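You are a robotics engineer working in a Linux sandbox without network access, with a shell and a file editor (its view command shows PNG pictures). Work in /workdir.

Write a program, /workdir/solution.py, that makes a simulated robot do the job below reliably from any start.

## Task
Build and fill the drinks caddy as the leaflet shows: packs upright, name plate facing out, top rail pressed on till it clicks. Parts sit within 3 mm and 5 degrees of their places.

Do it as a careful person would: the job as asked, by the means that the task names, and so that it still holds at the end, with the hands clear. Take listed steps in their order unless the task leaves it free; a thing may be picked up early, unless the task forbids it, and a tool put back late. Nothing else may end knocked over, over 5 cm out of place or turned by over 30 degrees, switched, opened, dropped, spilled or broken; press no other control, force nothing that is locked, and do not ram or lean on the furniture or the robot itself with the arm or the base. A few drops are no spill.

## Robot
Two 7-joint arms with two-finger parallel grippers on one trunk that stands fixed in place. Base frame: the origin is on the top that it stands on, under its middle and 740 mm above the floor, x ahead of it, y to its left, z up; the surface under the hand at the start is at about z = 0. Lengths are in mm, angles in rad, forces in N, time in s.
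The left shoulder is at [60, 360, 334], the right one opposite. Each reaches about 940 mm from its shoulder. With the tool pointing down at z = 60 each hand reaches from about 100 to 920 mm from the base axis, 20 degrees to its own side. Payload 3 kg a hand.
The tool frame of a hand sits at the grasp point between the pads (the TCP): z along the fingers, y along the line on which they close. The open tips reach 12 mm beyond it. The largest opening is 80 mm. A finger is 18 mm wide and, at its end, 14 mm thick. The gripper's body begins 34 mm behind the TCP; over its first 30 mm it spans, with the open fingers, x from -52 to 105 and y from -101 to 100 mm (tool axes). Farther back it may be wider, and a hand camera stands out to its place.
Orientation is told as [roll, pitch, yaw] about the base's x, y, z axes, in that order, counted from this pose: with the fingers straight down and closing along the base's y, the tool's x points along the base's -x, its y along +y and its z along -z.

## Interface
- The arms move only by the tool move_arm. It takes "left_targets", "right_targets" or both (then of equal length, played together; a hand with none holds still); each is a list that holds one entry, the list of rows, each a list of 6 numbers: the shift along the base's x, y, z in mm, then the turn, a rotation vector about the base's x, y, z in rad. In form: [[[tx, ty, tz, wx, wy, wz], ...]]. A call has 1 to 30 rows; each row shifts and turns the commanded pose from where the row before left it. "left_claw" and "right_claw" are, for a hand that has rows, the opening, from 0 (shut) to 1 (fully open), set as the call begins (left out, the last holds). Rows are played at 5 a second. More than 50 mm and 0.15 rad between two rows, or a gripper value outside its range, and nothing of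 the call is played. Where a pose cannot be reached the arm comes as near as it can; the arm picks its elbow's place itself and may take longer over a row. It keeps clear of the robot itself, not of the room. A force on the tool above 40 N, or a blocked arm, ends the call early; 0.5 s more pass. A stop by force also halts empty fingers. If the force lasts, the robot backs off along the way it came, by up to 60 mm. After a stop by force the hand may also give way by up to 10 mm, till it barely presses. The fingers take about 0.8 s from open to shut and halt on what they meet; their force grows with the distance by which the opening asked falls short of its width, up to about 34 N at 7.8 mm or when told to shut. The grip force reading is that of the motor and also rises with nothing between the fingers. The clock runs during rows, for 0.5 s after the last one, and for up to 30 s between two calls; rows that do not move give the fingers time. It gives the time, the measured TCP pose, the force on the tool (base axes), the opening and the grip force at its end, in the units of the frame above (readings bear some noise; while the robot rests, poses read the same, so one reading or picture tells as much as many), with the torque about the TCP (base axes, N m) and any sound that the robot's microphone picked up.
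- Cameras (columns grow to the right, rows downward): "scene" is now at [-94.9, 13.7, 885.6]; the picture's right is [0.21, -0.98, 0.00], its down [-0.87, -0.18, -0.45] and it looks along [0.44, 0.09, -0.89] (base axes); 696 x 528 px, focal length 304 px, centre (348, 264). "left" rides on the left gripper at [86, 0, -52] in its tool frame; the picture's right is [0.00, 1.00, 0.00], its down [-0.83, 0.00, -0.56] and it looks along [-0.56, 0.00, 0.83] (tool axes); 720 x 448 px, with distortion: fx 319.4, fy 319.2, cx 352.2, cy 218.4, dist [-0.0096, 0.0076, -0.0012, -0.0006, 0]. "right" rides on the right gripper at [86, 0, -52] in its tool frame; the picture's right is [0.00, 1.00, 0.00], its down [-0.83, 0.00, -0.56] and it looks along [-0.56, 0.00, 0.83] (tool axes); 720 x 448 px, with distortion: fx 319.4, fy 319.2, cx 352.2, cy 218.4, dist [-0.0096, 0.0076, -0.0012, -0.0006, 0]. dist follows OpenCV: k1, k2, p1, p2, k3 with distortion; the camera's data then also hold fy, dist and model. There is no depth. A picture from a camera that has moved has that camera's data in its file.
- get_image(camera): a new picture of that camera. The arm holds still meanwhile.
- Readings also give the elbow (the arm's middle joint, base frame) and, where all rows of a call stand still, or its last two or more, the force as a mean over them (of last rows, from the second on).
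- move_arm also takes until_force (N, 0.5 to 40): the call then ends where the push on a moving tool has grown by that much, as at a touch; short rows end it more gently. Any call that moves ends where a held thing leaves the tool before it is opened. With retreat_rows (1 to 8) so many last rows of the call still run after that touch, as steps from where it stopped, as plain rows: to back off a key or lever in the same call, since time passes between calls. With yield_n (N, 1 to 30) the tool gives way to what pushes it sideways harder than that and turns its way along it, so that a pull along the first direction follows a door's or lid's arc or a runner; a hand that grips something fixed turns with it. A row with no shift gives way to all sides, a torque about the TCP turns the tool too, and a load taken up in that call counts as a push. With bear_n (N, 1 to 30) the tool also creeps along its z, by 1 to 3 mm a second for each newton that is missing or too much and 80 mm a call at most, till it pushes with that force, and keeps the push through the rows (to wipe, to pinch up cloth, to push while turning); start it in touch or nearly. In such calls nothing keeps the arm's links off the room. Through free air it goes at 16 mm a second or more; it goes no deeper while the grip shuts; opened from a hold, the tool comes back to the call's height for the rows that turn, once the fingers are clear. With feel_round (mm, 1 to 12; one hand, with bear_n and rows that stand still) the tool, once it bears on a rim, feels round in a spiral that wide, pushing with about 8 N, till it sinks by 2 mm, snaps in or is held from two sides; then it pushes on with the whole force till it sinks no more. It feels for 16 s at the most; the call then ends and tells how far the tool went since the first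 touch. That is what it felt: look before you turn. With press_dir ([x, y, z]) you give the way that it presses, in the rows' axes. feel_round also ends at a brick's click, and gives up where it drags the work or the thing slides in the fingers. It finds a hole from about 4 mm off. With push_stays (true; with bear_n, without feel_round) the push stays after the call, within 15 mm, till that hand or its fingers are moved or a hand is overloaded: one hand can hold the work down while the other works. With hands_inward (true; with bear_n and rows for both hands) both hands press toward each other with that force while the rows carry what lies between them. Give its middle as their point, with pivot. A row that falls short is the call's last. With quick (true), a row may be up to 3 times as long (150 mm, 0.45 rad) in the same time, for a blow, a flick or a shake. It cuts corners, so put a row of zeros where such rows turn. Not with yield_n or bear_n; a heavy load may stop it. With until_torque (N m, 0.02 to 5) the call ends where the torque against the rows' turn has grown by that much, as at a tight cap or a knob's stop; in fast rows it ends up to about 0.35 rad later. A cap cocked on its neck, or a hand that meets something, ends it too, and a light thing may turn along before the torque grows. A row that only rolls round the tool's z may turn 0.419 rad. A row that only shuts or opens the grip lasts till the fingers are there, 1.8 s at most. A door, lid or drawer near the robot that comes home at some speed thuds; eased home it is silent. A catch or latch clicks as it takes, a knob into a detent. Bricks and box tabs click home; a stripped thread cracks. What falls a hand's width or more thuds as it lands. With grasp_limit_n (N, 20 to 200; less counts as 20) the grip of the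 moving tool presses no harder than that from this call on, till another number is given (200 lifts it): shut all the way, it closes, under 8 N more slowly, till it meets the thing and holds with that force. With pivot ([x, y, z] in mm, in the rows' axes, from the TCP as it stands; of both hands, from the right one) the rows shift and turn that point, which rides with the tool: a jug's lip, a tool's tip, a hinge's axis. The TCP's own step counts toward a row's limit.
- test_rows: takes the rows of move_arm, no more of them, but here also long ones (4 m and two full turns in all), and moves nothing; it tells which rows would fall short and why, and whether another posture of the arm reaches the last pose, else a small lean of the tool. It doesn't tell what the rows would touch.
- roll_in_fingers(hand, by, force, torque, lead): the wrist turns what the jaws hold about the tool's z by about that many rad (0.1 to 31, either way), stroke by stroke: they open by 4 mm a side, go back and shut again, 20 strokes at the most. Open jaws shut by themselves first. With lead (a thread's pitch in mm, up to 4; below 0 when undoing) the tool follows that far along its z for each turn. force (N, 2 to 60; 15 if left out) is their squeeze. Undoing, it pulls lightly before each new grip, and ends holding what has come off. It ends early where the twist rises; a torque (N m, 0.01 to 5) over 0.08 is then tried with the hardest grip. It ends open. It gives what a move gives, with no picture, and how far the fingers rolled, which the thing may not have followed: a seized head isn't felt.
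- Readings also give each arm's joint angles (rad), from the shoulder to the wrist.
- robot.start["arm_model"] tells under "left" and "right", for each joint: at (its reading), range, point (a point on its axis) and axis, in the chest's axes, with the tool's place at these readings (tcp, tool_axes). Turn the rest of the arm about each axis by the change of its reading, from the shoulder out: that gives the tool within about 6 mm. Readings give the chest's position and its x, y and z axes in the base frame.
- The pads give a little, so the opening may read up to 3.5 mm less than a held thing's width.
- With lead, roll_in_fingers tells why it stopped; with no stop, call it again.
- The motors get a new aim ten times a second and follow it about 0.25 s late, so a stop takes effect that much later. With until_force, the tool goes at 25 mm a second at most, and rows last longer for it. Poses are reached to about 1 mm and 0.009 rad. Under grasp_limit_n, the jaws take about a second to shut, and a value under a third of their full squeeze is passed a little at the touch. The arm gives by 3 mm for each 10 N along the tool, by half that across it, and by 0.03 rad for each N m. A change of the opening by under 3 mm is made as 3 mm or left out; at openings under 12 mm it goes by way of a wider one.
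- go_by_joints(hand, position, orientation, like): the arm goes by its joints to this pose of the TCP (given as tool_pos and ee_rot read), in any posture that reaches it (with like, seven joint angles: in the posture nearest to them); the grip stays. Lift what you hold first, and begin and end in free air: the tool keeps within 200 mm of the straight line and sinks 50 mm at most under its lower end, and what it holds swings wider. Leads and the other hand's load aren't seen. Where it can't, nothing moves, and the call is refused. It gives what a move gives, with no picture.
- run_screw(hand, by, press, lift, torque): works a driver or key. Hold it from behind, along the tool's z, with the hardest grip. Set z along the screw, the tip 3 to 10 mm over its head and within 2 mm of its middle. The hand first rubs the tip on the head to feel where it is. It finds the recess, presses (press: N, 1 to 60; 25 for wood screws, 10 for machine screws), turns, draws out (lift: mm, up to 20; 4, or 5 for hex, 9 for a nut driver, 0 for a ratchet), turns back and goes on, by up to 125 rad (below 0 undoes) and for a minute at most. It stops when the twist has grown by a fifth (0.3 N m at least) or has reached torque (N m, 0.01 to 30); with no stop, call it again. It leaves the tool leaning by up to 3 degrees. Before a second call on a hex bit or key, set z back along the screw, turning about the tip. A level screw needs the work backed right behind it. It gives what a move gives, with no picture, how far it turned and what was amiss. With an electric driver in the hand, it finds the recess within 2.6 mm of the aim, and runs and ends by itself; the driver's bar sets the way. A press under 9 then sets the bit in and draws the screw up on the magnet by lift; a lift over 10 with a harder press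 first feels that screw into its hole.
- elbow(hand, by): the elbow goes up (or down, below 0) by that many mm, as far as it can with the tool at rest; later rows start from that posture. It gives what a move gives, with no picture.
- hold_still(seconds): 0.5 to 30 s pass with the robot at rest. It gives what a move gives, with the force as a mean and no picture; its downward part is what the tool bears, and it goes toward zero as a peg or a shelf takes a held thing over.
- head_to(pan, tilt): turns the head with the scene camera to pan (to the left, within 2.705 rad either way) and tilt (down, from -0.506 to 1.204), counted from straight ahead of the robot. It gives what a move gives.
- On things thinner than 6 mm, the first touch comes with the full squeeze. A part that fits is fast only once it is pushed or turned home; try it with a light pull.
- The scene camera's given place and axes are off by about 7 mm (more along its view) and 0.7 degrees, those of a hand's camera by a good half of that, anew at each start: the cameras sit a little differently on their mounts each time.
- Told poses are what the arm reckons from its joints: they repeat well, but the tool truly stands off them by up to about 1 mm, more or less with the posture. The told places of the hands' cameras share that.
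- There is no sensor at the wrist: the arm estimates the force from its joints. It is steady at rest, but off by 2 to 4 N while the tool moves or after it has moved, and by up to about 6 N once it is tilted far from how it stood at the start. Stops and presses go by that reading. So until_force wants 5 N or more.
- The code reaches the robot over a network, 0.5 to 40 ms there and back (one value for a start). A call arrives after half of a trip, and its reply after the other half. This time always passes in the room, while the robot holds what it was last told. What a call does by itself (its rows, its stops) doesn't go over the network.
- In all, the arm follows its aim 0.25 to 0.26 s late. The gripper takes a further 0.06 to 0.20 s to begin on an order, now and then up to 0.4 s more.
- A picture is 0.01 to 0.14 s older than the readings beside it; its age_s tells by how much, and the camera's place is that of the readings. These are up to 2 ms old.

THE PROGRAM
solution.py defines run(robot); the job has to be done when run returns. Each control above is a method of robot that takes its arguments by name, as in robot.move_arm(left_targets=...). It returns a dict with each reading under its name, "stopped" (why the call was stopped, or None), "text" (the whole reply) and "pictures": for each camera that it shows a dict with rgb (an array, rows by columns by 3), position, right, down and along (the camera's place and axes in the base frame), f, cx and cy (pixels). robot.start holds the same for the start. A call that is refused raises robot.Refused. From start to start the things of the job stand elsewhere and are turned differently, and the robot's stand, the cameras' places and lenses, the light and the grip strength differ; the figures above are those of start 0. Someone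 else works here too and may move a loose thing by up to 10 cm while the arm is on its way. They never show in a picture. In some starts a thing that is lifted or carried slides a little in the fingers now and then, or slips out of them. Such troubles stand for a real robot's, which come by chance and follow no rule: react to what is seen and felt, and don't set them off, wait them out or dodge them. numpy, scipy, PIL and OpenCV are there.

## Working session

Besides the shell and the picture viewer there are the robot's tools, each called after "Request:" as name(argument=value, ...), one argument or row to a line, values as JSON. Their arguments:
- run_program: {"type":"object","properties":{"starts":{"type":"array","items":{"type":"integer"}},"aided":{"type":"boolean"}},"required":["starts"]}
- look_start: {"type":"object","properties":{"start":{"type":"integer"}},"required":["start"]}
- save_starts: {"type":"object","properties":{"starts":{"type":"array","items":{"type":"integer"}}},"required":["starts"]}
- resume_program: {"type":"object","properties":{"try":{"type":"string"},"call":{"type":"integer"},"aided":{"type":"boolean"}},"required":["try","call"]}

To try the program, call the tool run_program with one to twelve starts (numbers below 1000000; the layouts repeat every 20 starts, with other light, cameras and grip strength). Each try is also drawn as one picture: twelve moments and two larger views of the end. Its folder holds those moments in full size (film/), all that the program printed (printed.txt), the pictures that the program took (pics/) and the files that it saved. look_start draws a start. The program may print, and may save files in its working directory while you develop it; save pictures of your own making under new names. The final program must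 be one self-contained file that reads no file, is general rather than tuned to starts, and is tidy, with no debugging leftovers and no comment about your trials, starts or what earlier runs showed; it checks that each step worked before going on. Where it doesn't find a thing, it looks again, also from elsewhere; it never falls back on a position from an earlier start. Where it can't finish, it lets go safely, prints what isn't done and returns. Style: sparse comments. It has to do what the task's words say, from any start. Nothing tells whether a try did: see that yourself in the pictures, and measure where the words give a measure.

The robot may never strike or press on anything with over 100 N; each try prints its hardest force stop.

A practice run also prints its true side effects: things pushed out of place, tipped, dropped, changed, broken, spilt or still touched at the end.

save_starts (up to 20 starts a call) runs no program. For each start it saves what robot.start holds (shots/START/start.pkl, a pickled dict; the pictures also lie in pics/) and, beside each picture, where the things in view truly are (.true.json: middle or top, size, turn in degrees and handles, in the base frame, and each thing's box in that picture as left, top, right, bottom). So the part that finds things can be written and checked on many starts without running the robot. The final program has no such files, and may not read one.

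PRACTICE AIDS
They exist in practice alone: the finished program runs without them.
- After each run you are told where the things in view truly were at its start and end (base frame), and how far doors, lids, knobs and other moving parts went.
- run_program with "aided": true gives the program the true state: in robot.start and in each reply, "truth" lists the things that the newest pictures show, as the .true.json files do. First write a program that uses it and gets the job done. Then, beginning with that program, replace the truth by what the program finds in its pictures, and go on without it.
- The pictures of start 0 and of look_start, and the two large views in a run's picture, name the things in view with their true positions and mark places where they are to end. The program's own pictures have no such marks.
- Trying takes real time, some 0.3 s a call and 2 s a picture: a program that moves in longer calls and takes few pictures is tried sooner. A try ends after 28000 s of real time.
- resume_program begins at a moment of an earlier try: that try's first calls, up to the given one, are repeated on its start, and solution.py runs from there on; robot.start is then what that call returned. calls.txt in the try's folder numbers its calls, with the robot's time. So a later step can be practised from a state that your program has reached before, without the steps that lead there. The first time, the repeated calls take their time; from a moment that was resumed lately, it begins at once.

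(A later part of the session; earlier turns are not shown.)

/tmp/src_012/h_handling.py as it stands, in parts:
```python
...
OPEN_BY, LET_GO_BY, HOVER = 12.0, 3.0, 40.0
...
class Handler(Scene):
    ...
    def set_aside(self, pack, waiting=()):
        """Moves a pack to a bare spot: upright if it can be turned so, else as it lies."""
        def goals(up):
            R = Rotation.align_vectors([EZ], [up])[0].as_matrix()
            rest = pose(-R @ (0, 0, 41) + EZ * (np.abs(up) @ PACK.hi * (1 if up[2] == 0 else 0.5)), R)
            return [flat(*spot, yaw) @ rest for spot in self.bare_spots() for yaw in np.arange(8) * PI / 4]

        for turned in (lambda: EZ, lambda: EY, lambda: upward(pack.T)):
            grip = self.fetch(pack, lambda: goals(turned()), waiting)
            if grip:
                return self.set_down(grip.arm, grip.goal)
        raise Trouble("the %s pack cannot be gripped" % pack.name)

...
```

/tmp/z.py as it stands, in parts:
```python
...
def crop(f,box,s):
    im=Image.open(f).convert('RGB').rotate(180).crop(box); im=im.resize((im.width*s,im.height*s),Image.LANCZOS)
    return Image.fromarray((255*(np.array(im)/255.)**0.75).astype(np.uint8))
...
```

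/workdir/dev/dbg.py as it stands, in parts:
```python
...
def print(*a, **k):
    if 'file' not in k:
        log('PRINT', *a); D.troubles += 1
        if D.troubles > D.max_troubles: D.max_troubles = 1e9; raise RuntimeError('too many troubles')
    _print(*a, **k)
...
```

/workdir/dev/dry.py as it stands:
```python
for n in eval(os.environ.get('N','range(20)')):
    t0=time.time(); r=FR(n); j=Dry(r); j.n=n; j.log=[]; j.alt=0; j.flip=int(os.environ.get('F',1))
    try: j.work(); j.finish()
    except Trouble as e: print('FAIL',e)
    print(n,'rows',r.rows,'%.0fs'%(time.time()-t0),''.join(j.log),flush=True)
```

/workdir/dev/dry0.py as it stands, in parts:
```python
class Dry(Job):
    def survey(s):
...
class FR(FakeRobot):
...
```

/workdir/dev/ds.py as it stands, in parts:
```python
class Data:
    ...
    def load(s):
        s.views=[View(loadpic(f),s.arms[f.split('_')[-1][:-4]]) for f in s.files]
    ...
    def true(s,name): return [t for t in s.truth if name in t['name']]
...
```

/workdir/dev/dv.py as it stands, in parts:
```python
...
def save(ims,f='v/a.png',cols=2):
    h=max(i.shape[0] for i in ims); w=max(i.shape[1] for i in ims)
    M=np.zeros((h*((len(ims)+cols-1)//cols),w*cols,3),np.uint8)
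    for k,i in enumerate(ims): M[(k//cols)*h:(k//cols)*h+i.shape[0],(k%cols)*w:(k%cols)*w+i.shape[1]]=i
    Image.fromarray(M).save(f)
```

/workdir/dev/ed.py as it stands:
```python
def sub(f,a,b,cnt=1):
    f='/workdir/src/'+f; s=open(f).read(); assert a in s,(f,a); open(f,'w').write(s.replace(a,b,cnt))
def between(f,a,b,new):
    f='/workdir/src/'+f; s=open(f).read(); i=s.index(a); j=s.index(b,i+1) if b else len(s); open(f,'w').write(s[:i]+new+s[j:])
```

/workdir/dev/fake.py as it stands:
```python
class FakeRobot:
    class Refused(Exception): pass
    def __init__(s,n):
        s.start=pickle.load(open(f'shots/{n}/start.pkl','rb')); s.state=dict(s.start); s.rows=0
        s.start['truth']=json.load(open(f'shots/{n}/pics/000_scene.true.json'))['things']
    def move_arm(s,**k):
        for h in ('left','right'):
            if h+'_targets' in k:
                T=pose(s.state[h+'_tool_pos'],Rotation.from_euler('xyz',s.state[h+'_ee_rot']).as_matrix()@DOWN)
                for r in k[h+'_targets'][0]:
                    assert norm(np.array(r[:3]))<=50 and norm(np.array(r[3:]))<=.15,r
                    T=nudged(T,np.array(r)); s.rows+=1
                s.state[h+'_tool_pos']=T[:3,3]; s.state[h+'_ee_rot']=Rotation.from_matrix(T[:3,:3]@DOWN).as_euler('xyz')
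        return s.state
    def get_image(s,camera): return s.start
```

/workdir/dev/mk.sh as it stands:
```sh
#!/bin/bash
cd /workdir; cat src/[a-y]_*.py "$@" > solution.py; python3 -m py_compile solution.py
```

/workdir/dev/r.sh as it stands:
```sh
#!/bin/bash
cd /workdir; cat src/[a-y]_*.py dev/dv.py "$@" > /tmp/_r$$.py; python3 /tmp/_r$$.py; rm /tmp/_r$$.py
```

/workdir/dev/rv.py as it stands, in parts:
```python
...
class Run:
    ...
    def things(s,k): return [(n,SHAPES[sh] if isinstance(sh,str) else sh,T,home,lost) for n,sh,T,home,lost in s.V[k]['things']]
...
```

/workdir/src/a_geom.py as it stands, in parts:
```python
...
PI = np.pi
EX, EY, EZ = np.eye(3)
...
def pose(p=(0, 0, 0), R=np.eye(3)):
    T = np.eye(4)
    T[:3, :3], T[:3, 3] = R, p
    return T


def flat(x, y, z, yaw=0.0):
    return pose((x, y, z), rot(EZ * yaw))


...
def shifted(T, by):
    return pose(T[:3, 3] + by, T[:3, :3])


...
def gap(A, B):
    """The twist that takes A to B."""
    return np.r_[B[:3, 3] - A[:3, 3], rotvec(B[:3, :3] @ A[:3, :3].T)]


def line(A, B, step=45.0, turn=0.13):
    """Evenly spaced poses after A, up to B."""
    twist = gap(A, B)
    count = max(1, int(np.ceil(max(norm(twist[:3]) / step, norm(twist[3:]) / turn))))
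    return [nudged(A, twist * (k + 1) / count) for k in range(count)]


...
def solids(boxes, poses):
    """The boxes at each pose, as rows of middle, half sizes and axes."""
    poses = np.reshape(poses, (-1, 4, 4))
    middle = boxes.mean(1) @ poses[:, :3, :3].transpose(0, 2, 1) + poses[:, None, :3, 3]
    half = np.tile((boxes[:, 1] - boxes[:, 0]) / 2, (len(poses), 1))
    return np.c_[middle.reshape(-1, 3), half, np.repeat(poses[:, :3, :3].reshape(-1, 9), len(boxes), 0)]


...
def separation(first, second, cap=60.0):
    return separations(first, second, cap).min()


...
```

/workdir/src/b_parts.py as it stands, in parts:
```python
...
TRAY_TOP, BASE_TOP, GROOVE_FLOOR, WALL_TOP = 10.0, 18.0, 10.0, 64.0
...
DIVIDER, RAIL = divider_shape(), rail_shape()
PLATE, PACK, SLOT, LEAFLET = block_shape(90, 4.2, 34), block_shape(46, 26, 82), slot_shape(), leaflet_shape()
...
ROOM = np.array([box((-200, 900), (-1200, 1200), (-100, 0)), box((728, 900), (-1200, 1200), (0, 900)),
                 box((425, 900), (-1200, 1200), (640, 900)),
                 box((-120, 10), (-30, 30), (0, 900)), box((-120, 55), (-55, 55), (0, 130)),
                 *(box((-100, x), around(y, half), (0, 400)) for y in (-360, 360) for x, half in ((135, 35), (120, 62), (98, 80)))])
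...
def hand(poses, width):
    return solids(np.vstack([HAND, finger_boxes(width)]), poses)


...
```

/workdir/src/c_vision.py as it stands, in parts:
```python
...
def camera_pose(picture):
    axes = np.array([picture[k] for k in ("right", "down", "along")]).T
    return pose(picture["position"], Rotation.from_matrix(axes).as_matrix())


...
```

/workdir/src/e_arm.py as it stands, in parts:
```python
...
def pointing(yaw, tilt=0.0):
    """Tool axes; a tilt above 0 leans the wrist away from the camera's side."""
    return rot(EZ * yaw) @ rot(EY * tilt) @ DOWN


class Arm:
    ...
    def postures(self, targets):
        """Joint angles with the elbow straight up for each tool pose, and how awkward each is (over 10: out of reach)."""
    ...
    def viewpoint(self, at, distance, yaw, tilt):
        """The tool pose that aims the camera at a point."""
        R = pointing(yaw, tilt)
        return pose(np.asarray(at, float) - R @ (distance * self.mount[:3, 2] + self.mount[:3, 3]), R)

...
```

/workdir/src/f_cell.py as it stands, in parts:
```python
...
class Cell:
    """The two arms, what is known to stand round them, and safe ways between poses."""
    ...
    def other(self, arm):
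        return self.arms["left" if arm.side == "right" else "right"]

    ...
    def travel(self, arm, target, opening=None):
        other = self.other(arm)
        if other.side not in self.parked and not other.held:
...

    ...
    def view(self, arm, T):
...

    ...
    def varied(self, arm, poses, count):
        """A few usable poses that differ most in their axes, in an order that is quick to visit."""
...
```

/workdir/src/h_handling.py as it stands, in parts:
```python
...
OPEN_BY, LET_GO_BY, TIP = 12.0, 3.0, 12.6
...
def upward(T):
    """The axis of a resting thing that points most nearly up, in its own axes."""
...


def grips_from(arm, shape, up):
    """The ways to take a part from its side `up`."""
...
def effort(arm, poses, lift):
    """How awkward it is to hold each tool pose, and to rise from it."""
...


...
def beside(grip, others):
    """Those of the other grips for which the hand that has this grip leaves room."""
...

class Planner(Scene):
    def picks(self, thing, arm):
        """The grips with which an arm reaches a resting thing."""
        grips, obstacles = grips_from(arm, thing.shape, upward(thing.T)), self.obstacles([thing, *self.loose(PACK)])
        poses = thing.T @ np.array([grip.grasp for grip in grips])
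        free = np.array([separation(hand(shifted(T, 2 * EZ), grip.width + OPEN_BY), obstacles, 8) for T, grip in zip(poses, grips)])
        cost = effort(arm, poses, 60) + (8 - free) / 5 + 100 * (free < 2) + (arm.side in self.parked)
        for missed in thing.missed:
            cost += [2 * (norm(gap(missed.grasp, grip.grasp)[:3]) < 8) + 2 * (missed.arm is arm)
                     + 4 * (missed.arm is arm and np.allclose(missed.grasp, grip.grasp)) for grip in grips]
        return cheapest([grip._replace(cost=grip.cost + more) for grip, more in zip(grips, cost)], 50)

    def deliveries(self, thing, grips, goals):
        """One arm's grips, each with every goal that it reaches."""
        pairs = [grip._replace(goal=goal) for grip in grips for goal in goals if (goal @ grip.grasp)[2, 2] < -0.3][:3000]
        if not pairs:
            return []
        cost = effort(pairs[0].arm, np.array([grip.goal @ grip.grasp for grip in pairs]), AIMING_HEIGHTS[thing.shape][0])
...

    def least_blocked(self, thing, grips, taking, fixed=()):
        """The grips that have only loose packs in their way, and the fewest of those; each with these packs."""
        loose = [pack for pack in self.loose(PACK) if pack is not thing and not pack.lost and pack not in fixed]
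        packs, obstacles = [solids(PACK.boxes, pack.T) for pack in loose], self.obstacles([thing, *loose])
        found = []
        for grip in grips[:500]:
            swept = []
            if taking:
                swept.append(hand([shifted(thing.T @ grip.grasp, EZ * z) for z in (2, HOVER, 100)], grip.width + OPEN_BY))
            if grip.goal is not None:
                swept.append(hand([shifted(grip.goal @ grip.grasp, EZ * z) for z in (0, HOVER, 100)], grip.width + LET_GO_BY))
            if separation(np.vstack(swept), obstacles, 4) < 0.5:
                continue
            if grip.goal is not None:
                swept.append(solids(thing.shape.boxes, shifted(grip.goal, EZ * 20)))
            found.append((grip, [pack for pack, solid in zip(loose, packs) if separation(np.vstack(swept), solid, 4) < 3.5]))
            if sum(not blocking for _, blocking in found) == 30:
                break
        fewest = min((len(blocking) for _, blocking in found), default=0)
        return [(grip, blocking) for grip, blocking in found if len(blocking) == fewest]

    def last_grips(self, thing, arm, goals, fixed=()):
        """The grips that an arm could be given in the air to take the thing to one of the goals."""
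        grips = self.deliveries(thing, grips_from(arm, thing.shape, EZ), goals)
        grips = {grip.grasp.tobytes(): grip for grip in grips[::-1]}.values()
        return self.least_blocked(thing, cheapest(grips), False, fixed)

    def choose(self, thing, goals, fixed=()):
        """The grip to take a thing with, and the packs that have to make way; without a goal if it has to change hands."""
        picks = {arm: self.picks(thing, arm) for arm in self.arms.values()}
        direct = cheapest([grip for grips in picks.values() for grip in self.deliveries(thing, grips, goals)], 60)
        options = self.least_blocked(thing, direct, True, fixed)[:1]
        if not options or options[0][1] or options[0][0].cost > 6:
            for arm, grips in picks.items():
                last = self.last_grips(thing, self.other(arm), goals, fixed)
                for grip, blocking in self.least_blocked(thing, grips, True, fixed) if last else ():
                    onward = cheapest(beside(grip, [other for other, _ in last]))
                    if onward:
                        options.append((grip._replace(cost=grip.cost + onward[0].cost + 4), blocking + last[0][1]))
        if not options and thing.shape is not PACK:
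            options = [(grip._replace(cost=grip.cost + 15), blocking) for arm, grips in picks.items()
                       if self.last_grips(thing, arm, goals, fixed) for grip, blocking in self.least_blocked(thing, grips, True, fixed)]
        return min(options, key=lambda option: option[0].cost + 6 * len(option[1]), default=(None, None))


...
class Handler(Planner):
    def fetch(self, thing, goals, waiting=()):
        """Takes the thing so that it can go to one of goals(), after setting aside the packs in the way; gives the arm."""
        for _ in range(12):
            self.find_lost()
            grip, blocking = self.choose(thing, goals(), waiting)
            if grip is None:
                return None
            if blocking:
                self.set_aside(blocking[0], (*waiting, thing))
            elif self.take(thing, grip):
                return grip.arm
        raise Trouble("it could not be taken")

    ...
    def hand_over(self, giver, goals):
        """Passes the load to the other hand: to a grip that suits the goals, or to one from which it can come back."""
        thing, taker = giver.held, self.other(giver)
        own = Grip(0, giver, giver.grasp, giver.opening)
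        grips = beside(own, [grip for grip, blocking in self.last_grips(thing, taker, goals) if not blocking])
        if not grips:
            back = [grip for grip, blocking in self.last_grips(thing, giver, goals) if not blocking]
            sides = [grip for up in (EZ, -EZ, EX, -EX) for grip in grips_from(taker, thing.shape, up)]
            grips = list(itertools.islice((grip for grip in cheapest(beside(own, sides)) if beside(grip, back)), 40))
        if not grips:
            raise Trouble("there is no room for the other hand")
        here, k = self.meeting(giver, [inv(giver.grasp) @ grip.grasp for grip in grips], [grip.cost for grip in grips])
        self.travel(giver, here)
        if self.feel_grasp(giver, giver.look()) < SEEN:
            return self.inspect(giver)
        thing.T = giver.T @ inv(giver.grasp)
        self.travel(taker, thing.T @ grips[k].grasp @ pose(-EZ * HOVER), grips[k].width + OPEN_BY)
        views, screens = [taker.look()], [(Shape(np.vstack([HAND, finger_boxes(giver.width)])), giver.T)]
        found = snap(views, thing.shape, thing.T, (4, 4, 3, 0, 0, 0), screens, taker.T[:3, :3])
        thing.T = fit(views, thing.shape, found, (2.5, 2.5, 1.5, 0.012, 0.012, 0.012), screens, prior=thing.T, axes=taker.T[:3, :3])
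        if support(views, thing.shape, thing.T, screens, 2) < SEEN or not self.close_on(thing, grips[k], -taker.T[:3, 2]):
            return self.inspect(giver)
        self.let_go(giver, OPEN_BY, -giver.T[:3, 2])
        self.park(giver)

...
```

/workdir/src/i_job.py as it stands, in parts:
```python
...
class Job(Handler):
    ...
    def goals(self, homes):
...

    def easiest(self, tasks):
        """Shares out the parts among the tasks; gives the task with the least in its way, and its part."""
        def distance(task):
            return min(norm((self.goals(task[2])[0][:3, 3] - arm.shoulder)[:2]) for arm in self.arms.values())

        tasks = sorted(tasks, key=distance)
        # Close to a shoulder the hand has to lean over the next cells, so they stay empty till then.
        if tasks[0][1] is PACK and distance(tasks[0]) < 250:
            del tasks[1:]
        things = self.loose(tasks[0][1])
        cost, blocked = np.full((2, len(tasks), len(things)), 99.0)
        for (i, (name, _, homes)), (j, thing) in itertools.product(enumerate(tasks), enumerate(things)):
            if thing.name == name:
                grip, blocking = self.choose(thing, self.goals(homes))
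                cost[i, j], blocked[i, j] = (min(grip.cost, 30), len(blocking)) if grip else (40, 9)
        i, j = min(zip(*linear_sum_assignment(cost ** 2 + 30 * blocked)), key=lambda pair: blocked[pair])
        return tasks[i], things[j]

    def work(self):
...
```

```bash
cd /workdir; cat > /tmp/e.py <<'E'
from ed import *
between('h_handling.py','class Planner(Scene):','        poses = thing.T @ np.array([grip.grasp','''class Planner(Scene):
    def movable(self, thing, fixed):
        """The loose things that can be got out of a thing's way: packs, and parts of its own kind."""
        return [other for other in self.loose() if other.shape in (PACK, thing.shape) and not other.lost
                and other is not thing and other not in fixed]

    def picks(self, thing, arm, fixed=()):
        """The grips with which an arm reaches a resting thing."""
        grips, obstacles = grips_from(arm, thing.shape, upward(thing.T)), self.obstacles([thing, *self.movable(thing, fixed)])
''')
between('h_handling.py','    def least_blocked(','    def last_grips(','''    def least_blocked(self, thing, grips, taking, fixed=()):
        """The grips that have only movable things in their way, and the fewest of those; each with these things."""
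        loose = self.movable(thing, fixed)
        bodies, obstacles = [solids(other.boxes, other.T) for other in loose], self.obstacles([thing, *loose])
        found = []
        for grip, early in itertools.product(grips[:500], (0, 10) if thing.shape is DIVIDER else (0,)):
            swept = []
            if taking:
                swept.append(hand([shifted(thing.T @ grip.grasp, EZ * z) for z in (2, HOVER, 100)], grip.width + OPEN_BY))
            if grip.goal is not None:
                swept.append(hand([shifted(grip.goal @ grip.grasp, EZ * z) for z in (early, HOVER, 100)], grip.width + LET_GO_BY))
            if separation(np.vstack(swept), obstacles, 4) < 0.5:
                continue
            if grip.goal is not None:
                swept.append(solids(thing.shape.boxes, shifted(grip.goal, EZ * 20)))
            blocking = [other for other, body in zip(loose, bodies) if separation(np.vstack(swept), body, 4) < 3.5]
            found.append((grip._replace(cost=grip.cost + 0.4 * early), blocking))
            if sum(not blocking for _, blocking in found) == 30:
                break
        fewest = min((len(blocking) for _, blocking in found), default=0)
        return sorted((item for item in found if len(item[1]) == fewest), key=lambda item: item[0].cost)

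''')
sub('h_handling.py','picks = {arm: self.picks(thing, arm) for arm','picks = {arm: self.picks(thing, arm, fixed) for arm')
sub('h_handling.py','''        if not options and thing.shape is not PACK:
            options = [(grip._replace(cost=grip.cost + 15), blocking) for arm, grips in picks.items()
                       if self.last_grips(thing, arm, goals, fixed) for grip, blocking in self.least_blocked(thing, grips, True, fixed)]
''','''        if not options and thing.shape is not PACK:
            able = [arm for arm in picks if self.last_grips(thing, arm, goals, fixed)]
            options = [(grip._replace(cost=grip.cost + (15 if arm in able else 22)), blocking) for arm, grips in picks.items()
                       if able for grip, blocking in self.least_blocked(thing, grips, True, fixed)]
''')
sub('h_handling.py','''            grip, blocking = self.choose(thing, goals(), waiting)
''','''            grip, blocking = self.choose(thing, goals(), [*waiting, *(part for part in self.loose() if part.shape is not PACK)])
''')
sub('h_handling.py','''if beside(grip, back)), 40))''','''if not back or beside(grip, back)), 40))''')
sub('i_job.py','''                cost[i, j], blocked[i, j] = (min(grip.cost, 30), len(blocking)) if grip else (40, 9)
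        i, j = min(zip(*linear_sum_assignment(cost ** 2 + 30 * blocked)), key=lambda pair: blocked[pair])''','''                if grip:
                    cost[i, j], blocked[i, j] = grip.cost, sum(1 if other.shape is PACK else 9 for other in blocking)
        i, j = min(zip(*linear_sum_assignment(cost ** 2 + 30 * (blocked % 9))), key=lambda pair: blocked[pair])''')
E
PYTHONPATH=dev python3 /tmp/e.py
(OMP_NUM_THREADS=1 N="(6,5,11,12)" dev/r.sh dev/fake.py dev/dry0.py dev/dry.py > /tmp/d1.txt 2>&1 &) ; OMP_NUM_THREADS=1 N="(2,18,19,3)" dev/r.sh dev/fake.py dev/dry0.py dev/dry.py 2>&1 | uniq | head -c 4000; sleep 15; uniq /tmp/d1.txt | head -c 4000
```

```text
2 rows 1824 60s coc(0.2;c0)>asidenam(0.4;c2)>0.4;0 lon/L(0.6;c4)>0.6;0 lon/L(0.6,x-84;c6)>0.6;0 mid/L(0.2;c2)>0.2;0 div(0.2;c4)>0.2;0 div(0.4;c4)>0.4;0 div(0.6;c8)>0.6;0 min(0.2;c0)>asidediv/L(0.2;c4)>0.2;0 div/L(0.2;c4)>0.2;0 ber/L(0.2;c3)>0.2;0 cof/L(0.2;c0)>0.2;0 cha/L(0.2;c0)>0.2;0 mal/L(0.2;c1)>0.2;0 ora/L(0.2;c1)>0.2;0 coc/L(0.2;c0)>0.2;0 lem/L(0.2;c0)>0.2;0 min(0.0;c2)>0.0;0 top/L(0.2;c1)>0.2;0 
18 rows 2114 67s ber(0.2;c1)>asidenam(0.4;c2)>0.4;0 lon/L(0.6;c4)>0.6;0 lon/L(0.6,x-84;c6)>0.6;0 mid/L(0.2;c2)>0.2;0 div/L(0.4;c5)>0.4;0 div(0.2;c4)>0.2;1 div(0.8;c10)>0.8;0 div(0.6;c8)>0.6;0 cha(0.2;c0)>asidediv/L(0.4;c6)>0.4;1 ora/L(0.4;c1)>0.4;0 cof/L(0.4;c6)<H0,0>>0.2;0 cha(0.0;c0)>0.0;0 min(0.0;c1)>asidemal(0.0;c1)>0.0;0 coc(0.2;c0)>0.2;0 lem(0.2;c5)<H0,0>>0.2;0 min/L(0.2;c1)>0.2;0 ber(0.2;c3)>0.2;1 top/L(0.2;c1)>0.2;0 
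19 rows 2063 67s ber(0.2;c0)>asidenam(0.4;c2)>0.4;0 lon/L(0.6;c3)>0.6;0 lon/L(0.2;c2)>0.2;0 mid/L(0.2;c2)>0.2;0 div(0.4;c3)>0.4;0 div(0.4;c2)>0.4;0 div(0.2;c3)>0.2;0 min(0.0;c0)>asidediv(0.2;c1)>0.2;0 div(0.2;c1)>0.2;0 mal/L(0.4;c3)>0.4;0 cof/L(0.2;c0)>0.2;0 ber/L(0.2;c1)>0.2;0 ora/L(0.2;c0)>asidecha/L(0.4;c1)>0.4;0 min/L(0.2;c1)>0.2;0 lem(0.2;c7)<H0,0>>0.2;0 coc/L(0.2;c0)>0.2;0 ora/L(0.2;c1)>0.2;0 top/L(0.2;c1)>0.2;0 
3 rows 1977 67s ber/L(0.0;c0)>asidenam(0.8,x32;c8)>0.8;1 lon/L(0.2;c4)>0.2;1 lon/L(0.6;c2)>0.6;0 mid/L(0.2;c2)>0.2;0 div(0.4;c3)>0.4;0 div(0.4;c3)>0.4;1 div(0.2;c3)>0.2;0 min(0.0;c1)>asidediv(0.2;c1)>0.2;0 div(0.2;c1)>0.2;0 ber/L(0.4;c3)>0.4;0 cha/L(0.2;c0)>0.2;0 mal/L(0.2;c1)>0.2;0 coc/L(0.0;c1)>asidecof/L(0.2;c1)>0.2;0 ora/L(0.4;c2)>0.4;0 coc/L(0.2;c1)>0.2;1 lem(0.4;c8)<H0,0>>0.2;0 min/L(0.2;c1)>0.2;0 top/L(0.2;c1)>0.2;0 
6 rows 2086 52s ber(0.2;c0)>asidecoc(0.2;c0)>asidenam(0.4;c2)>0.4;0 lon/L(0.2,x-28;c5)>0.2;0 lon/L(0.8;c4)>0.8;0 mid/L(0.2;c2)>0.2;0 div/L(0.4;c5)>0.4;0 div(0.2;c4)>0.2;1 div(0.4;c3)>0.4;0 div(0.6;c8)>0.6;0 cha(0.2;c0)>asidediv/L(0.4;c6)>0.4;0 mal/L(0.4;c1)>0.4;0 cha(0.2;c1)>0.2;0 cof(0.2;c0)>0.2;0 ber(0.0;c1)>0.0;0 min(0.4;c2)>0.4;1 lem(0.4;c6)<H0,0>>0.2;0 coc(0.2;c1)>0.2;0 ora(0.0;c1)>0.0;0 top/L(0.2;c1)>0.2;0 
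divider: no grip suits it
FAIL the divider would not go in
5 rows 987 41s coc(0.2;c1)>asidenam(0.6;c4)>0.6;1 lon/L(0.6,x-84;c7)>0.6;0 lon/L(0.6;c3)>0.6;0 mid/L(0.2;c3)>0.2;0 div(0.4;c3)>0.4;0 div(0.6;c9)>0.6;0 div(0.4;c4)>0.4;0 min(0.2;c1)>asidediv(0.4;c3)>0.4;1 
11 rows 1813 58s coc/L(0.0;c0)>asidenam/L(0.2,x-32;c6)>0.2;1 lon/L(0.2;c2)>0.2;0 lon/L(0.6;c2)>0.6;0 mid/L(0.2;c2)>0.2;0 div(0.4;c3)>0.4;0 div(0.4;c2)>0.4;0 div(0.2;c1)>0.2;0 min(0.0;c0)>asidediv(0.2;c1)>0.2;0 div(0.2;c1)>0.2;0 ber(0.4;c2)>0.4;0 cof(0.0;c1)>0.0;0 cha(0.0;c0)>0.0;0 mal(0.0;c1)>0.0;0 ora/L(0.4;c3)>0.4;0 coc/L(0.2;c1)>0.2;0 lem/L(0.2;c0)>0.2;0 min/L(0.2;c1)>0.2;0 top/L(0.2;c0)>0.2;0 
orange: the orange pack cannot be gripped
FAIL the orange would not go in
12 rows 1698 86s coc/L(0.0;c0)>asidenam/L(0.4;c6)>0.4;1 lon/L(0.4,x-84;c4)>0.4;0 lon/L(0.4;c1)>0.4;0 mid/L(0.2;c3)>0.2;1 div/L(0.4;c5)>0.4;1 div/L(0.2;c4)>0.2;1 div/L(0.2;c2)>0.2;1 div(0.4;c3)>0.4;0 cha(0.2;c0)>asidediv/L(0.2;c3)>0.2;0 mal/L(0.4;c2)>0.4;0 cha/L(0.4;c1)>0.4;0 cof/L(0.4;c1)>0.4;0 ber/L(0.2;c1)>0.2;0 min/L(0.4;c3)>0.4;1 lem(0.2;c8)<H0,0>>0.6;0 coc/L(0.2;c2)>0.2;1 
```

```bash
cd /workdir; cat > /tmp/t.py <<'E'
Arm.look=lambda s:None
snap=lambda views,shape,T,*a,**k:T
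fit=lambda views,shape,T,*a,**k:T
support=lambda *a,**k:1
def PP(T): return np.r_[T[:3,3], np.degrees(np.arccos(-T[2,2]*.99999)), np.degrees(np.arctan2(T[1,0],T[0,0]))].round(0)
n=12
r=FR(n); j=Dry(r); j.n=n; j.log=[]; j.alt=0; j.flip=1
j.survey(); t=[t for t in j.things if t.name=='orange'][0]; print(t.T, j.leaflet.T)
print([x for x in json.load(open(f'shots/{n}/pics/000_scene.true.json'))['things'] if 'orange' in x['name']])
obst=j.obstacles(j.loose(PACK))
for arm in j.arms.values():
    res=[]
    for g in grips_from(arm,PACK,upward(t.T)):
        b=t.T@g.grasp
        res.append(([float(round(separation(hand(shifted(b,EZ*z),g.width+12),obst,30),1)) for z in (2,40,100)],PP(b),int(effort(arm,b[None],60)[0])))
    for x in sorted(res,key=lambda x:-x[0][0])[:8]: print(arm.side,x)
n=5
r=FR(n); j=Dry(r); j.n=n; j.log=[]; j.alt=0; j.flip=1
try: j.work()
except Trouble: pass
t=j.loose(DIVIDER)[0]; goals=j.goals(j.todo[0][0][2]); print(t.T[:3,3],goals[0][:3,3]); obst=j.obstacles(j.loose(PACK)+[t])
for arm in j.arms.values():
    print(arm.side,len(j.picks(t,arm)),len(j.last_grips(t,arm,goals)))
    for g in grips_from(arm,DIVIDER,EZ):
        b=goals[0]@g.grasp
        c=[float(round(arm.postures([shifted(b,EZ*z)])[1][0],1)) for z in (0,70)]
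        if min(c)<50: print(arm.side,PP(b),'free',[float(round(separation(hand(shifted(b,EZ*z),g.width+3),o,30),1)) for z in (0,10,40,100) for o in (obst,obst[:len(ROOM)])],'put',c,arm.postures([b])[0][0].round(2))
E
OMP_NUM_THREADS=1 dev/r.sh dev/fake.py dev/dry0.py /tmp/t.py | uniq; python3 -c "
from PIL import Image
M=Image.new('RGB',(1200,500))
for k,(n,b) in enumerate(((12,(330,130,510,280)),(5,(330,150,510,300)))):
    M.paste(Image.open(f'shots/{n}/pics/000_scene.png').convert('RGB').crop(b).resize((600,500),Image.LANCZOS),(600*k,0))
M.save('v/m.png')"
```

```text
[[  0.391   0.016  -0.92  574.735]
 [ -0.921   0.007  -0.391 -44.982]
 [  0.      1.      0.017  14.284]
 [  0.      0.      0.      1.   ]] [[  0.      0.866   0.5   492.   ]
 [ -1.      0.      0.    180.   ]
 [  0.     -0.5     0.866   5.   ]
 [  0.      0.      0.      1.   ]]
[{'name': 'orange drink pack', 'centre': [537.0, -61.0, 15.0], 'size': [46.0, 26.0, 82.0], 'yaw': -67.0, 'tilt': 89, 'foot_top_z': [0.0, 29.0], 'box': [414, 195, 435, 223]}]
left ([-2.5, -7.6, -16.6], array([511., -72.,  22.,   1.,  23.]), 0)
left ([-2.5, 2.4, 22.1], array([ 511.,  -72.,   22.,    1., -157.]), 0)
left ([-2.5, -8.4, -16.6], array([511., -72.,  26.,   1.,  23.]), 0)
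left ([-2.5, 2.4, 23.9], array([ 511.,  -72.,   26.,    1., -157.]), 0)
left ([-2.9, -5.8, 8.8], array([511., -72.,  17.,  21.,  23.]), 0)
left ([-2.9, 7.8, 30.0], array([ 511.,  -72.,   17.,   21., -157.]), 0)
left ([-3.0, -9.6, -6.8], array([511., -72.,  22.,  10.,  23.]), 0)
left ([-3.0, 5.5, 30.0], array([ 511.,  -72.,   22.,   10., -157.]), 0)
right ([-2.5, -7.6, -16.6], array([511., -72.,  22.,   1.,  23.]), 0)
right ([-2.5, 2.4, 22.1], array([ 511.,  -72.,   22.,    1., -157.]), 0)
right ([-2.5, -8.4, -16.6], array([511., -72.,  26.,   1.,  23.]), 0)
right ([-2.5, 2.4, 23.9], array([ 511.,  -72.,   26.,    1., -157.]), 0)
right ([-2.9, -5.8, 8.8], array([511., -72.,  17.,  21.,  23.]), 100)
right ([-2.9, 7.8, 30.0], array([ 511.,  -72.,   17.,   21., -157.]), 100)
right ([-3.0, -9.6, -6.8], array([511., -72.,  22.,  10.,  23.]), 100)
right ([-3.0, 5.5, 30.0], array([ 511.,  -72.,   22.,   10., -157.]), 100)
divider: no grip suits it
[ 317. -163.   10.] [128.903  45.238  18.   ]
left 17 0
left [120.  66.  60.   0. 113.] free [-35.9, -35.9, -26.5, -26.5, 3.5, 3.5, 12.4, 12.4] put [100.0, 1.0] [1.37 0.06 0.   3.01 0.   0.07 0.2 ]
left [120.  66.  60.  11. 113.] free [-36.8, -36.8, -31.2, -31.2, -1.2, -1.2, 12.4, 12.4] put [2.0, 100.0] [ 1.47  0.14  0.    3.09  0.21 -0.29  0.09]
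left [120.  66.  60.  11. 113.] free [-33.1, -33.1, -31.2, -31.2, -1.2, -1.2, 12.4, 12.4] put [0.1, 0.1] [1.37 0.07 0.   2.89 0.11 0.38 0.1 ]
left [120.  66.  60.  22. 113.] free [-30.4, -30.4, -30.4, -30.4, -6.3, -6.3, 12.4, 12.4] put [0.0, 0.0] [1.35 0.12 0.   2.77 0.11 0.62 0.07]
left [120.  66.  60.  34. 113.] free [-25.6, -25.6, -25.6, -25.6, -16.3, -16.3, -16.3, -16.3] put [100.0, 4.6] [ 1.37  0.07  0.    2.89 -2.86  0.43 -3.23]
left [120.  66.  60.  34. 113.] free [-27.0, -27.0, -27.0, -27.0, -13.7, -13.7, 17.9, 17.9] put [0.3, 0.3] [1.33 0.23 0.   2.62 0.11 0.89 0.06]
left [120.  66.  60.  46. 113.] free [-50.1, -50.1, -50.1, -50.1, -50.1, -50.1, -50.1, -50.1] put [100.0, 4.4] [ 1.44  0.07  0.    3.   -2.85  0.73 -3.17]
left [120.  66.  60.  46. 113.] free [-24.0, -24.0, -24.0, -24.0, -19.7, -19.7, 21.0, 21.0] put [1.2, 1.2] [1.31 0.34 0.   2.47 0.11 1.12 0.05]
left [120.  66.  60.   0. -67.] free [-35.9, -35.9, -26.5, -26.5, 3.5, 3.5, 12.4, 12.4] put [100.0, 1.0] [ 1.37  0.06  0.    3.01  0.    0.07 -2.94]
left [120.  66.  60.  11. -67.] free [-33.1, -33.1, -31.2, -31.2, -1.2, -1.2, 12.4, 12.4] put [0.1, 0.1] [ 1.37  0.07  0.    2.89  0.11  0.38 -3.04]
left [120.  66.  60.  11. -67.] free [-36.8, -36.8, -31.2, -31.2, -1.2, -1.2, 12.4, 12.4] put [2.0, 100.0] [ 1.47  0.14  0.    3.09  0.21 -0.29 -3.05]
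left [120.  66.  60.  22. -67.] free [-30.4, -30.4, -30.4, -30.4, -6.3, -6.3, 12.4, 12.4] put [0.0, 0.0] [ 1.35  0.12  0.    2.77  0.11  0.62 -3.07]
left [120.  66.  60.  34. -67.] free [-27.0, -27.0, -27.0, -27.0, -13.7, -13.7, 17.9, 17.9] put [0.3, 0.3] [ 1.33  0.23  0.    2.62  0.11  0.89 -3.08]
left [120.  66.  60.  34. -67.] free [-25.6, -25.6, -25.6, -25.6, -16.3, -16.3, -16.3, -16.3] put [100.0, 3.9] [ 1.37  0.07  0.    2.89 -2.86  0.43 -0.09]
left [120.  66.  60.  46. -67.] free [-24.0, -24.0, -24.0, -24.0, -19.7, -19.7, 21.0, 21.0] put [1.2, 1.2] [ 1.31  0.34  0.    2.47  0.11  1.12 -3.09]
left [120.  66.  60.  46. -67.] free [-50.1, -50.1, -50.1, -50.1, -50.1, -50.1, -50.1, -50.1] put [100.0, 4.3] [ 1.44  0.07  0.    3.   -2.85  0.73 -0.03]
left [138.  24.  60.   0. 113.] free [-17.9, -17.9, -17.9, -17.9, 3.5, 3.5, 21.0, 21.0] put [1.8, 0.1] [1.34 0.13 0.   2.87 0.   0.13 0.17]
left [138.  24.  60.  11. 113.] free [-22.2, -22.2, -22.2, -22.2, -1.2, -1.2, 13.1, 13.1] put [1.3, 2.9] [ 1.44  0.18  0.    2.96  0.27 -0.2   0.  ]
left [138.  24.  60.  11. 113.] free [-15.5, -15.5, -15.1, -15.1, -0.9, -0.9, 25.7, 25.7] put [0.0, 0.0] [1.34 0.15 0.   2.75 0.08 0.44 0.1 ]
left [138.  24.  60.  22. 113.] free [-14.1, -14.1, -12.4, -12.4, -2.9, -2.9, 30.0, 30.0] put [0.4, 0.4] [1.33 0.21 0.   2.63 0.09 0.68 0.07]
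left [138.  24.  60.  34. 113.] free [-38.8, -38.8, -30.1, -30.1, -13.7, -13.7, 12.4, 12.4] put [100.0, 4.8] [ 1.47  0.52  0.    3.01  0.21 -0.98  0.14]
left [138.  24.  60.  34. 113.] free [-9.1, -9.1, -9.0, -9.0, -3.4, -3.4, 30.0, 30.0] put [1.7, 1.7] [1.31 0.31 0.   2.47 0.1  0.96 0.06]
left [138.  24.  60.   0. -67.] free [-17.9, -17.9, -17.9, -17.9, 3.5, 3.5, 21.0, 21.0] put [1.8, 0.1] [ 1.34  0.13  0.    2.87  0.    0.13 -2.97]
left [138.  24.  60.  11. -67.] free [-15.5, -15.5, -15.1, -15.1, -0.9, -0.9, 25.7, 25.7] put [0.0, 0.0] [ 1.34  0.15  0.    2.75  0.08  0.44 -3.05]
left [138.  24.  60.  11. -67.] free [-22.2, -22.2, -22.2, -22.2, -1.2, -1.2, 13.1, 13.1] put [1.3, 2.9] [ 1.44  0.18  0.    2.96  0.27 -0.2  -3.14]
left [138.  24.  60.  22. -67.] free [-14.1, -14.1, -12.4, -12.4, -2.9, -2.9, 30.0, 30.0] put [0.4, 0.4] [ 1.33  0.21  0.    2.63  0.09  0.68 -3.07]
left [138.  24.  60.  34. -67.] free [-9.1, -9.1, -9.0, -9.0, -3.4, -3.4, 30.0, 30.0] put [1.7, 1.7] [ 1.31  0.31  0.    2.47  0.1   0.96 -3.08]
left [138.  24.  60.  34. -67.] free [-38.8, -38.8, -30.1, -30.1, -13.7, -13.7, 12.4, 12.4] put [100.0, 4.1] [ 1.47  0.52  0.    3.01  0.21 -0.98 -3.  ]
right 27 0
right [120.  66.  60.  22. 113.] free [-30.4, -30.4, -30.4, -30.4, -6.3, -6.3, 12.4, 12.4] put [2.2, 1.7] [1.56 0.31 0.   2.52 1.8  0.15 0.95]
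right [120.  66.  60.  34. 113.] free [-27.0, -27.0, -27.0, -27.0, -13.7, -13.7, 17.9, 17.9] put [1.0, 1.1] [1.45 0.28 0.   2.54 2.21 0.36 0.46]
right [120.  66.  60.  46. 113.] free [-24.0, -24.0, -24.0, -24.0, -19.7, -19.7, 21.0, 21.0] put [1.1, 0.9] [1.35 0.28 0.   2.61 2.32 0.61 0.26]
right [120.  66.  60.   0. -67.] free [-35.9, -35.9, -26.5, -26.5, 3.5, 3.5, 12.4, 12.4] put [2.4, 1.9] [ 1.43  0.27  0.    2.61 -0.    0.26 -0.54]
right [120.  66.  60.  11. -67.] free [-33.1, -33.1, -31.2, -31.2, -1.2, -1.2, 12.4, 12.4] put [100.0, 0.9] [ 1.56  0.29  0.    2.61  0.98  0.1  -1.38]
right [120.  66.  60.  22. -67.] free [-30.4, -30.4, -30.4, -30.4, -6.3, -6.3, 12.4, 12.4] put [2.2, 1.7] [ 1.56  0.31  0.    2.52  1.8   0.15 -2.19]
right [120.  66.  60.  34. -67.] free [-27.0, -27.0, -27.0, -27.0, -13.7, -13.7, 17.9, 17.9] put [1.0, 1.1] [ 1.45  0.28  0.    2.54  2.21  0.36 -2.68]
right [120.  66.  60.  46. -67.] free [-24.0, -24.0, -24.0, -24.0, -19.7, -19.7, 21.0, 21.0] put [1.1, 0.9] [ 1.35  0.28  0.    2.61  2.32  0.6  -2.88]
right [138.  24.  60.  11. 113.] free [-22.2, -22.2, -22.2, -22.2, -1.2, -1.2, 13.1, 13.1] put [2.7, 3.4] [ 1.38  0.23  0.    2.62 -0.25  0.47 -3.5 ]
right [138.  24.  60.  22. 113.] free [-14.1, -14.1, -12.4, -12.4, -2.9, -2.9, 30.0, 30.0] put [1.9, 1.6] [1.49 0.24 0.   2.62 1.89 0.18 0.79]
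right [138.  24.  60.  34. 113.] free [-9.1, -9.1, -9.0, -9.0, -3.4, -3.4, 30.0, 30.0] put [1.0, 0.9] [1.37 0.22 0.   2.65 2.19 0.4  0.4 ]
right [138.  24.  60.  46. 113.] free [-6.0, -6.0, -6.0, -6.0, -2.9, -2.9, 30.0, 30.0] put [1.0, 0.9] [1.26 0.22 0.   2.71 2.26 0.65 0.22]
right [138.  24.  60.   0. -67.] free [-17.9, -17.9, -17.9, -17.9, 3.5, 3.5, 21.0, 21.0] put [1.0, 0.1] [ 1.37  0.21  0.    2.73 -0.    0.2  -0.6 ]
right [138.  24.  60.  11. -67.] free [-15.5, -15.5, -15.1, -15.1, -0.9, -0.9, 25.7, 25.7] put [100.0, 0.9] [ 1.54  0.24  0.    2.69  1.21  0.09 -1.63]
right [138.  24.  60.  11. -67.] free [-22.2, -22.2, -22.2, -22.2, -1.2, -1.2, 13.1, 13.1] put [1.6, 1.6] [ 1.38  0.23  0.    2.62 -0.25  0.47 -0.36]
right [138.  24.  60.  22. -67.] free [-14.1, -14.1, -12.4, -12.4, -2.9, -2.9, 30.0, 30.0] put [1.9, 1.6] [ 1.49  0.24  0.    2.62  1.89  0.18 -2.35]
right [138.  24.  60.  34. -67.] free [-9.1, -9.1, -9.0, -9.0, -3.4, -3.4, 30.0, 30.0] put [1.0, 0.9] [ 1.37  0.22  0.    2.65  2.19  0.4  -2.75]
right [138.  24.  60.  46. -67.] free [-6.0, -6.0, -6.0, -6.0, -2.9, -2.9, 30.0, 30.0] put [1.0, 0.9] [ 1.26  0.22  0.    2.71  2.26  0.65 -2.92]
```

View /workdir/v/m.png

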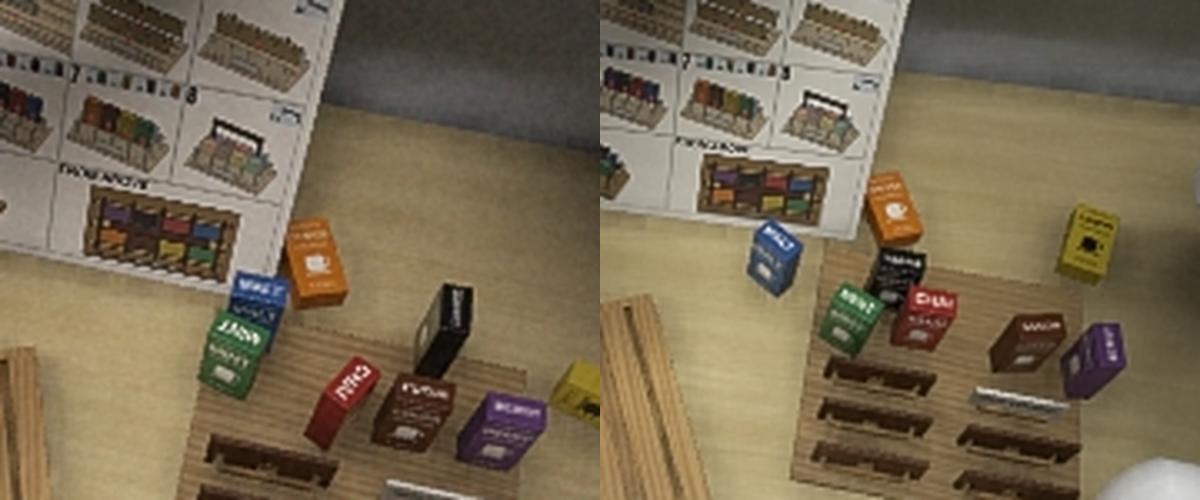

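```bash
cd /workdir; cat > /tmp/t.py <<'E'
def ray(f,u,v):
    j=json.load(open(f)); T=camera_pose(j); return T[:3,3],T[:3,:3]@np.array([(u-j['cx'])/j['f'],(v-j['cy'])/j['f'],1])
def tri(rs):
    A=sum(np.eye(3)-np.outer(d,d)/(d@d) for p,d in rs); b=sum((np.eye(3)-np.outer(d,d)/(d@d))@p for p,d in rs); return np.linalg.solve(A,b)
print(tri([ray('start0/pics/000_scene.json',364,343),ray('runs/015_start28/pics/004_right.json',719-368,447-273)]))
print(tri([ray('start0/pics/000_scene.json',360,353),ray('runs/015_start28/pics/004_right.json',719-368,447-290)]))
a=Image.open('runs/015_start28/pics/004_right.png').convert('RGB').rotate(180).crop((300,150,440,320)).resize((560,680),Image.LANCZOS)
b=Image.open('runs/015_start28/pics/019_right.png').convert('RGB').rotate(180).crop((0,250,240,448)).resize((720,594),Image.LANCZOS)
c=Image.open('start0/pics/000_scene.png').convert('RGB').crop((320,320,410,430)).resize((540,660),Image.LANCZOS)
M=Image.new('RGB',(1820,680)); M.paste(a,(0,0)); M.paste(b,(560,0)); M.paste(c,(1280,0)); M=M.point(lambda x:255*(x/255)**.6); M.save('v/m.png')
E
dev/r.sh /tmp/t.py
```

```text
[ 75.888   3.71  117.348]
[65.054  6.495 36.958]
```

View /workdir/v/m.png

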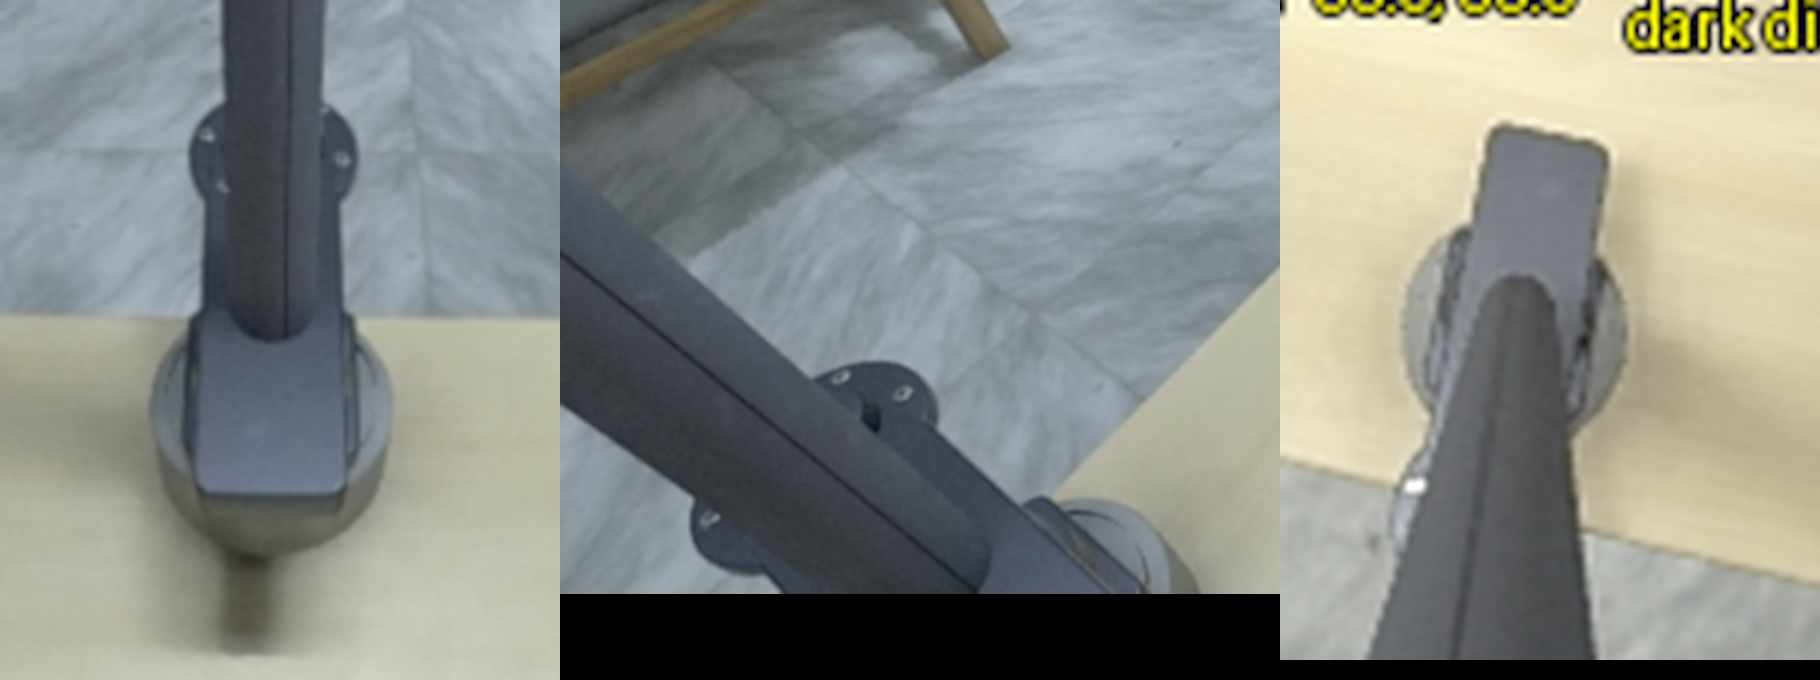

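```bash
cd /workdir; cat > /tmp/p.py <<'E'

def run(robot):
    c=Cell(robot); L,R=c.arms['left'],c.arms['right']; c.outlines[0].T=flat(0,0,-20)
    goal=flat(232,89,0,np.radians(-157))@flat(112,0,BASE_TOP,PI/2)
    first=True
    for arm,yaw in ((L,0),(R,PI)):
        G=lambda x,t:goal@pose((x,0,41.5),pointing(yaw,t))
        S=shifted(G(0,0),(60,0,160))
        if arm.postures([S])[1][0]>10: yaw+=PI; S=shifted(G(0,0),(60,0,160))
        try: c.travel(arm,S)
        except Trouble as e: print(e); continue
        for x in (-49,-23,23,49):
            for t in (0,-.2,.2,-.4,.4,-.6,.6,-.8,.8):
                T=G(x,t)
                if arm.postures([T,shifted(T,EZ*80)])[1].max()>10: continue
                path=line(arm.aim,shifted(T,EZ*100),50,.15)[:9]; n=len(path)
                path+=[shifted(T,EZ*z) for z in range(95,-1,-5)]
                rows=[gap(a,b).tolist() for a,b in zip([arm.aim,*path],path)]
                rep=robot.test_rows(**{arm.side+'_targets':[rows]})
                print(arm.side,x,t,T[:3,3].round(),T[:3,2].round(2),'n',n,'|',rep['text'].replace('\n',' ')[:260])
    for arm,at,ds in ((R,(50,0,100),(260,)),(L,(50,0,100),(260,))):
        poses=[arm.viewpoint(at,d,yaw,tilt) for d in ds for yaw in np.arange(24)*PI/12 for tilt in (0,-0.2,-0.4)]
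        poses=[T for T in poses if abs(T[1,3])>60]
        for T in c.varied(arm,poses,2):
            try: c.view(arm,T); print(arm.side,T[:3,3])
            except Trouble as e: print(e)
E
sed -i 's/box((-120, 10), (-30, 30), (0, 900)), box((-120, 55), (-55, 55), (0, 130)),/box((-120, 25), (-25, 25), (0, 900)), box((-120, 78), (-30, 30), (0, 120)), box((-60, 60), (-55, 55), (0, 60)),/' src/b_parts.py
dev/mk.sh /tmp/p.py
```

```text
(no output)
```

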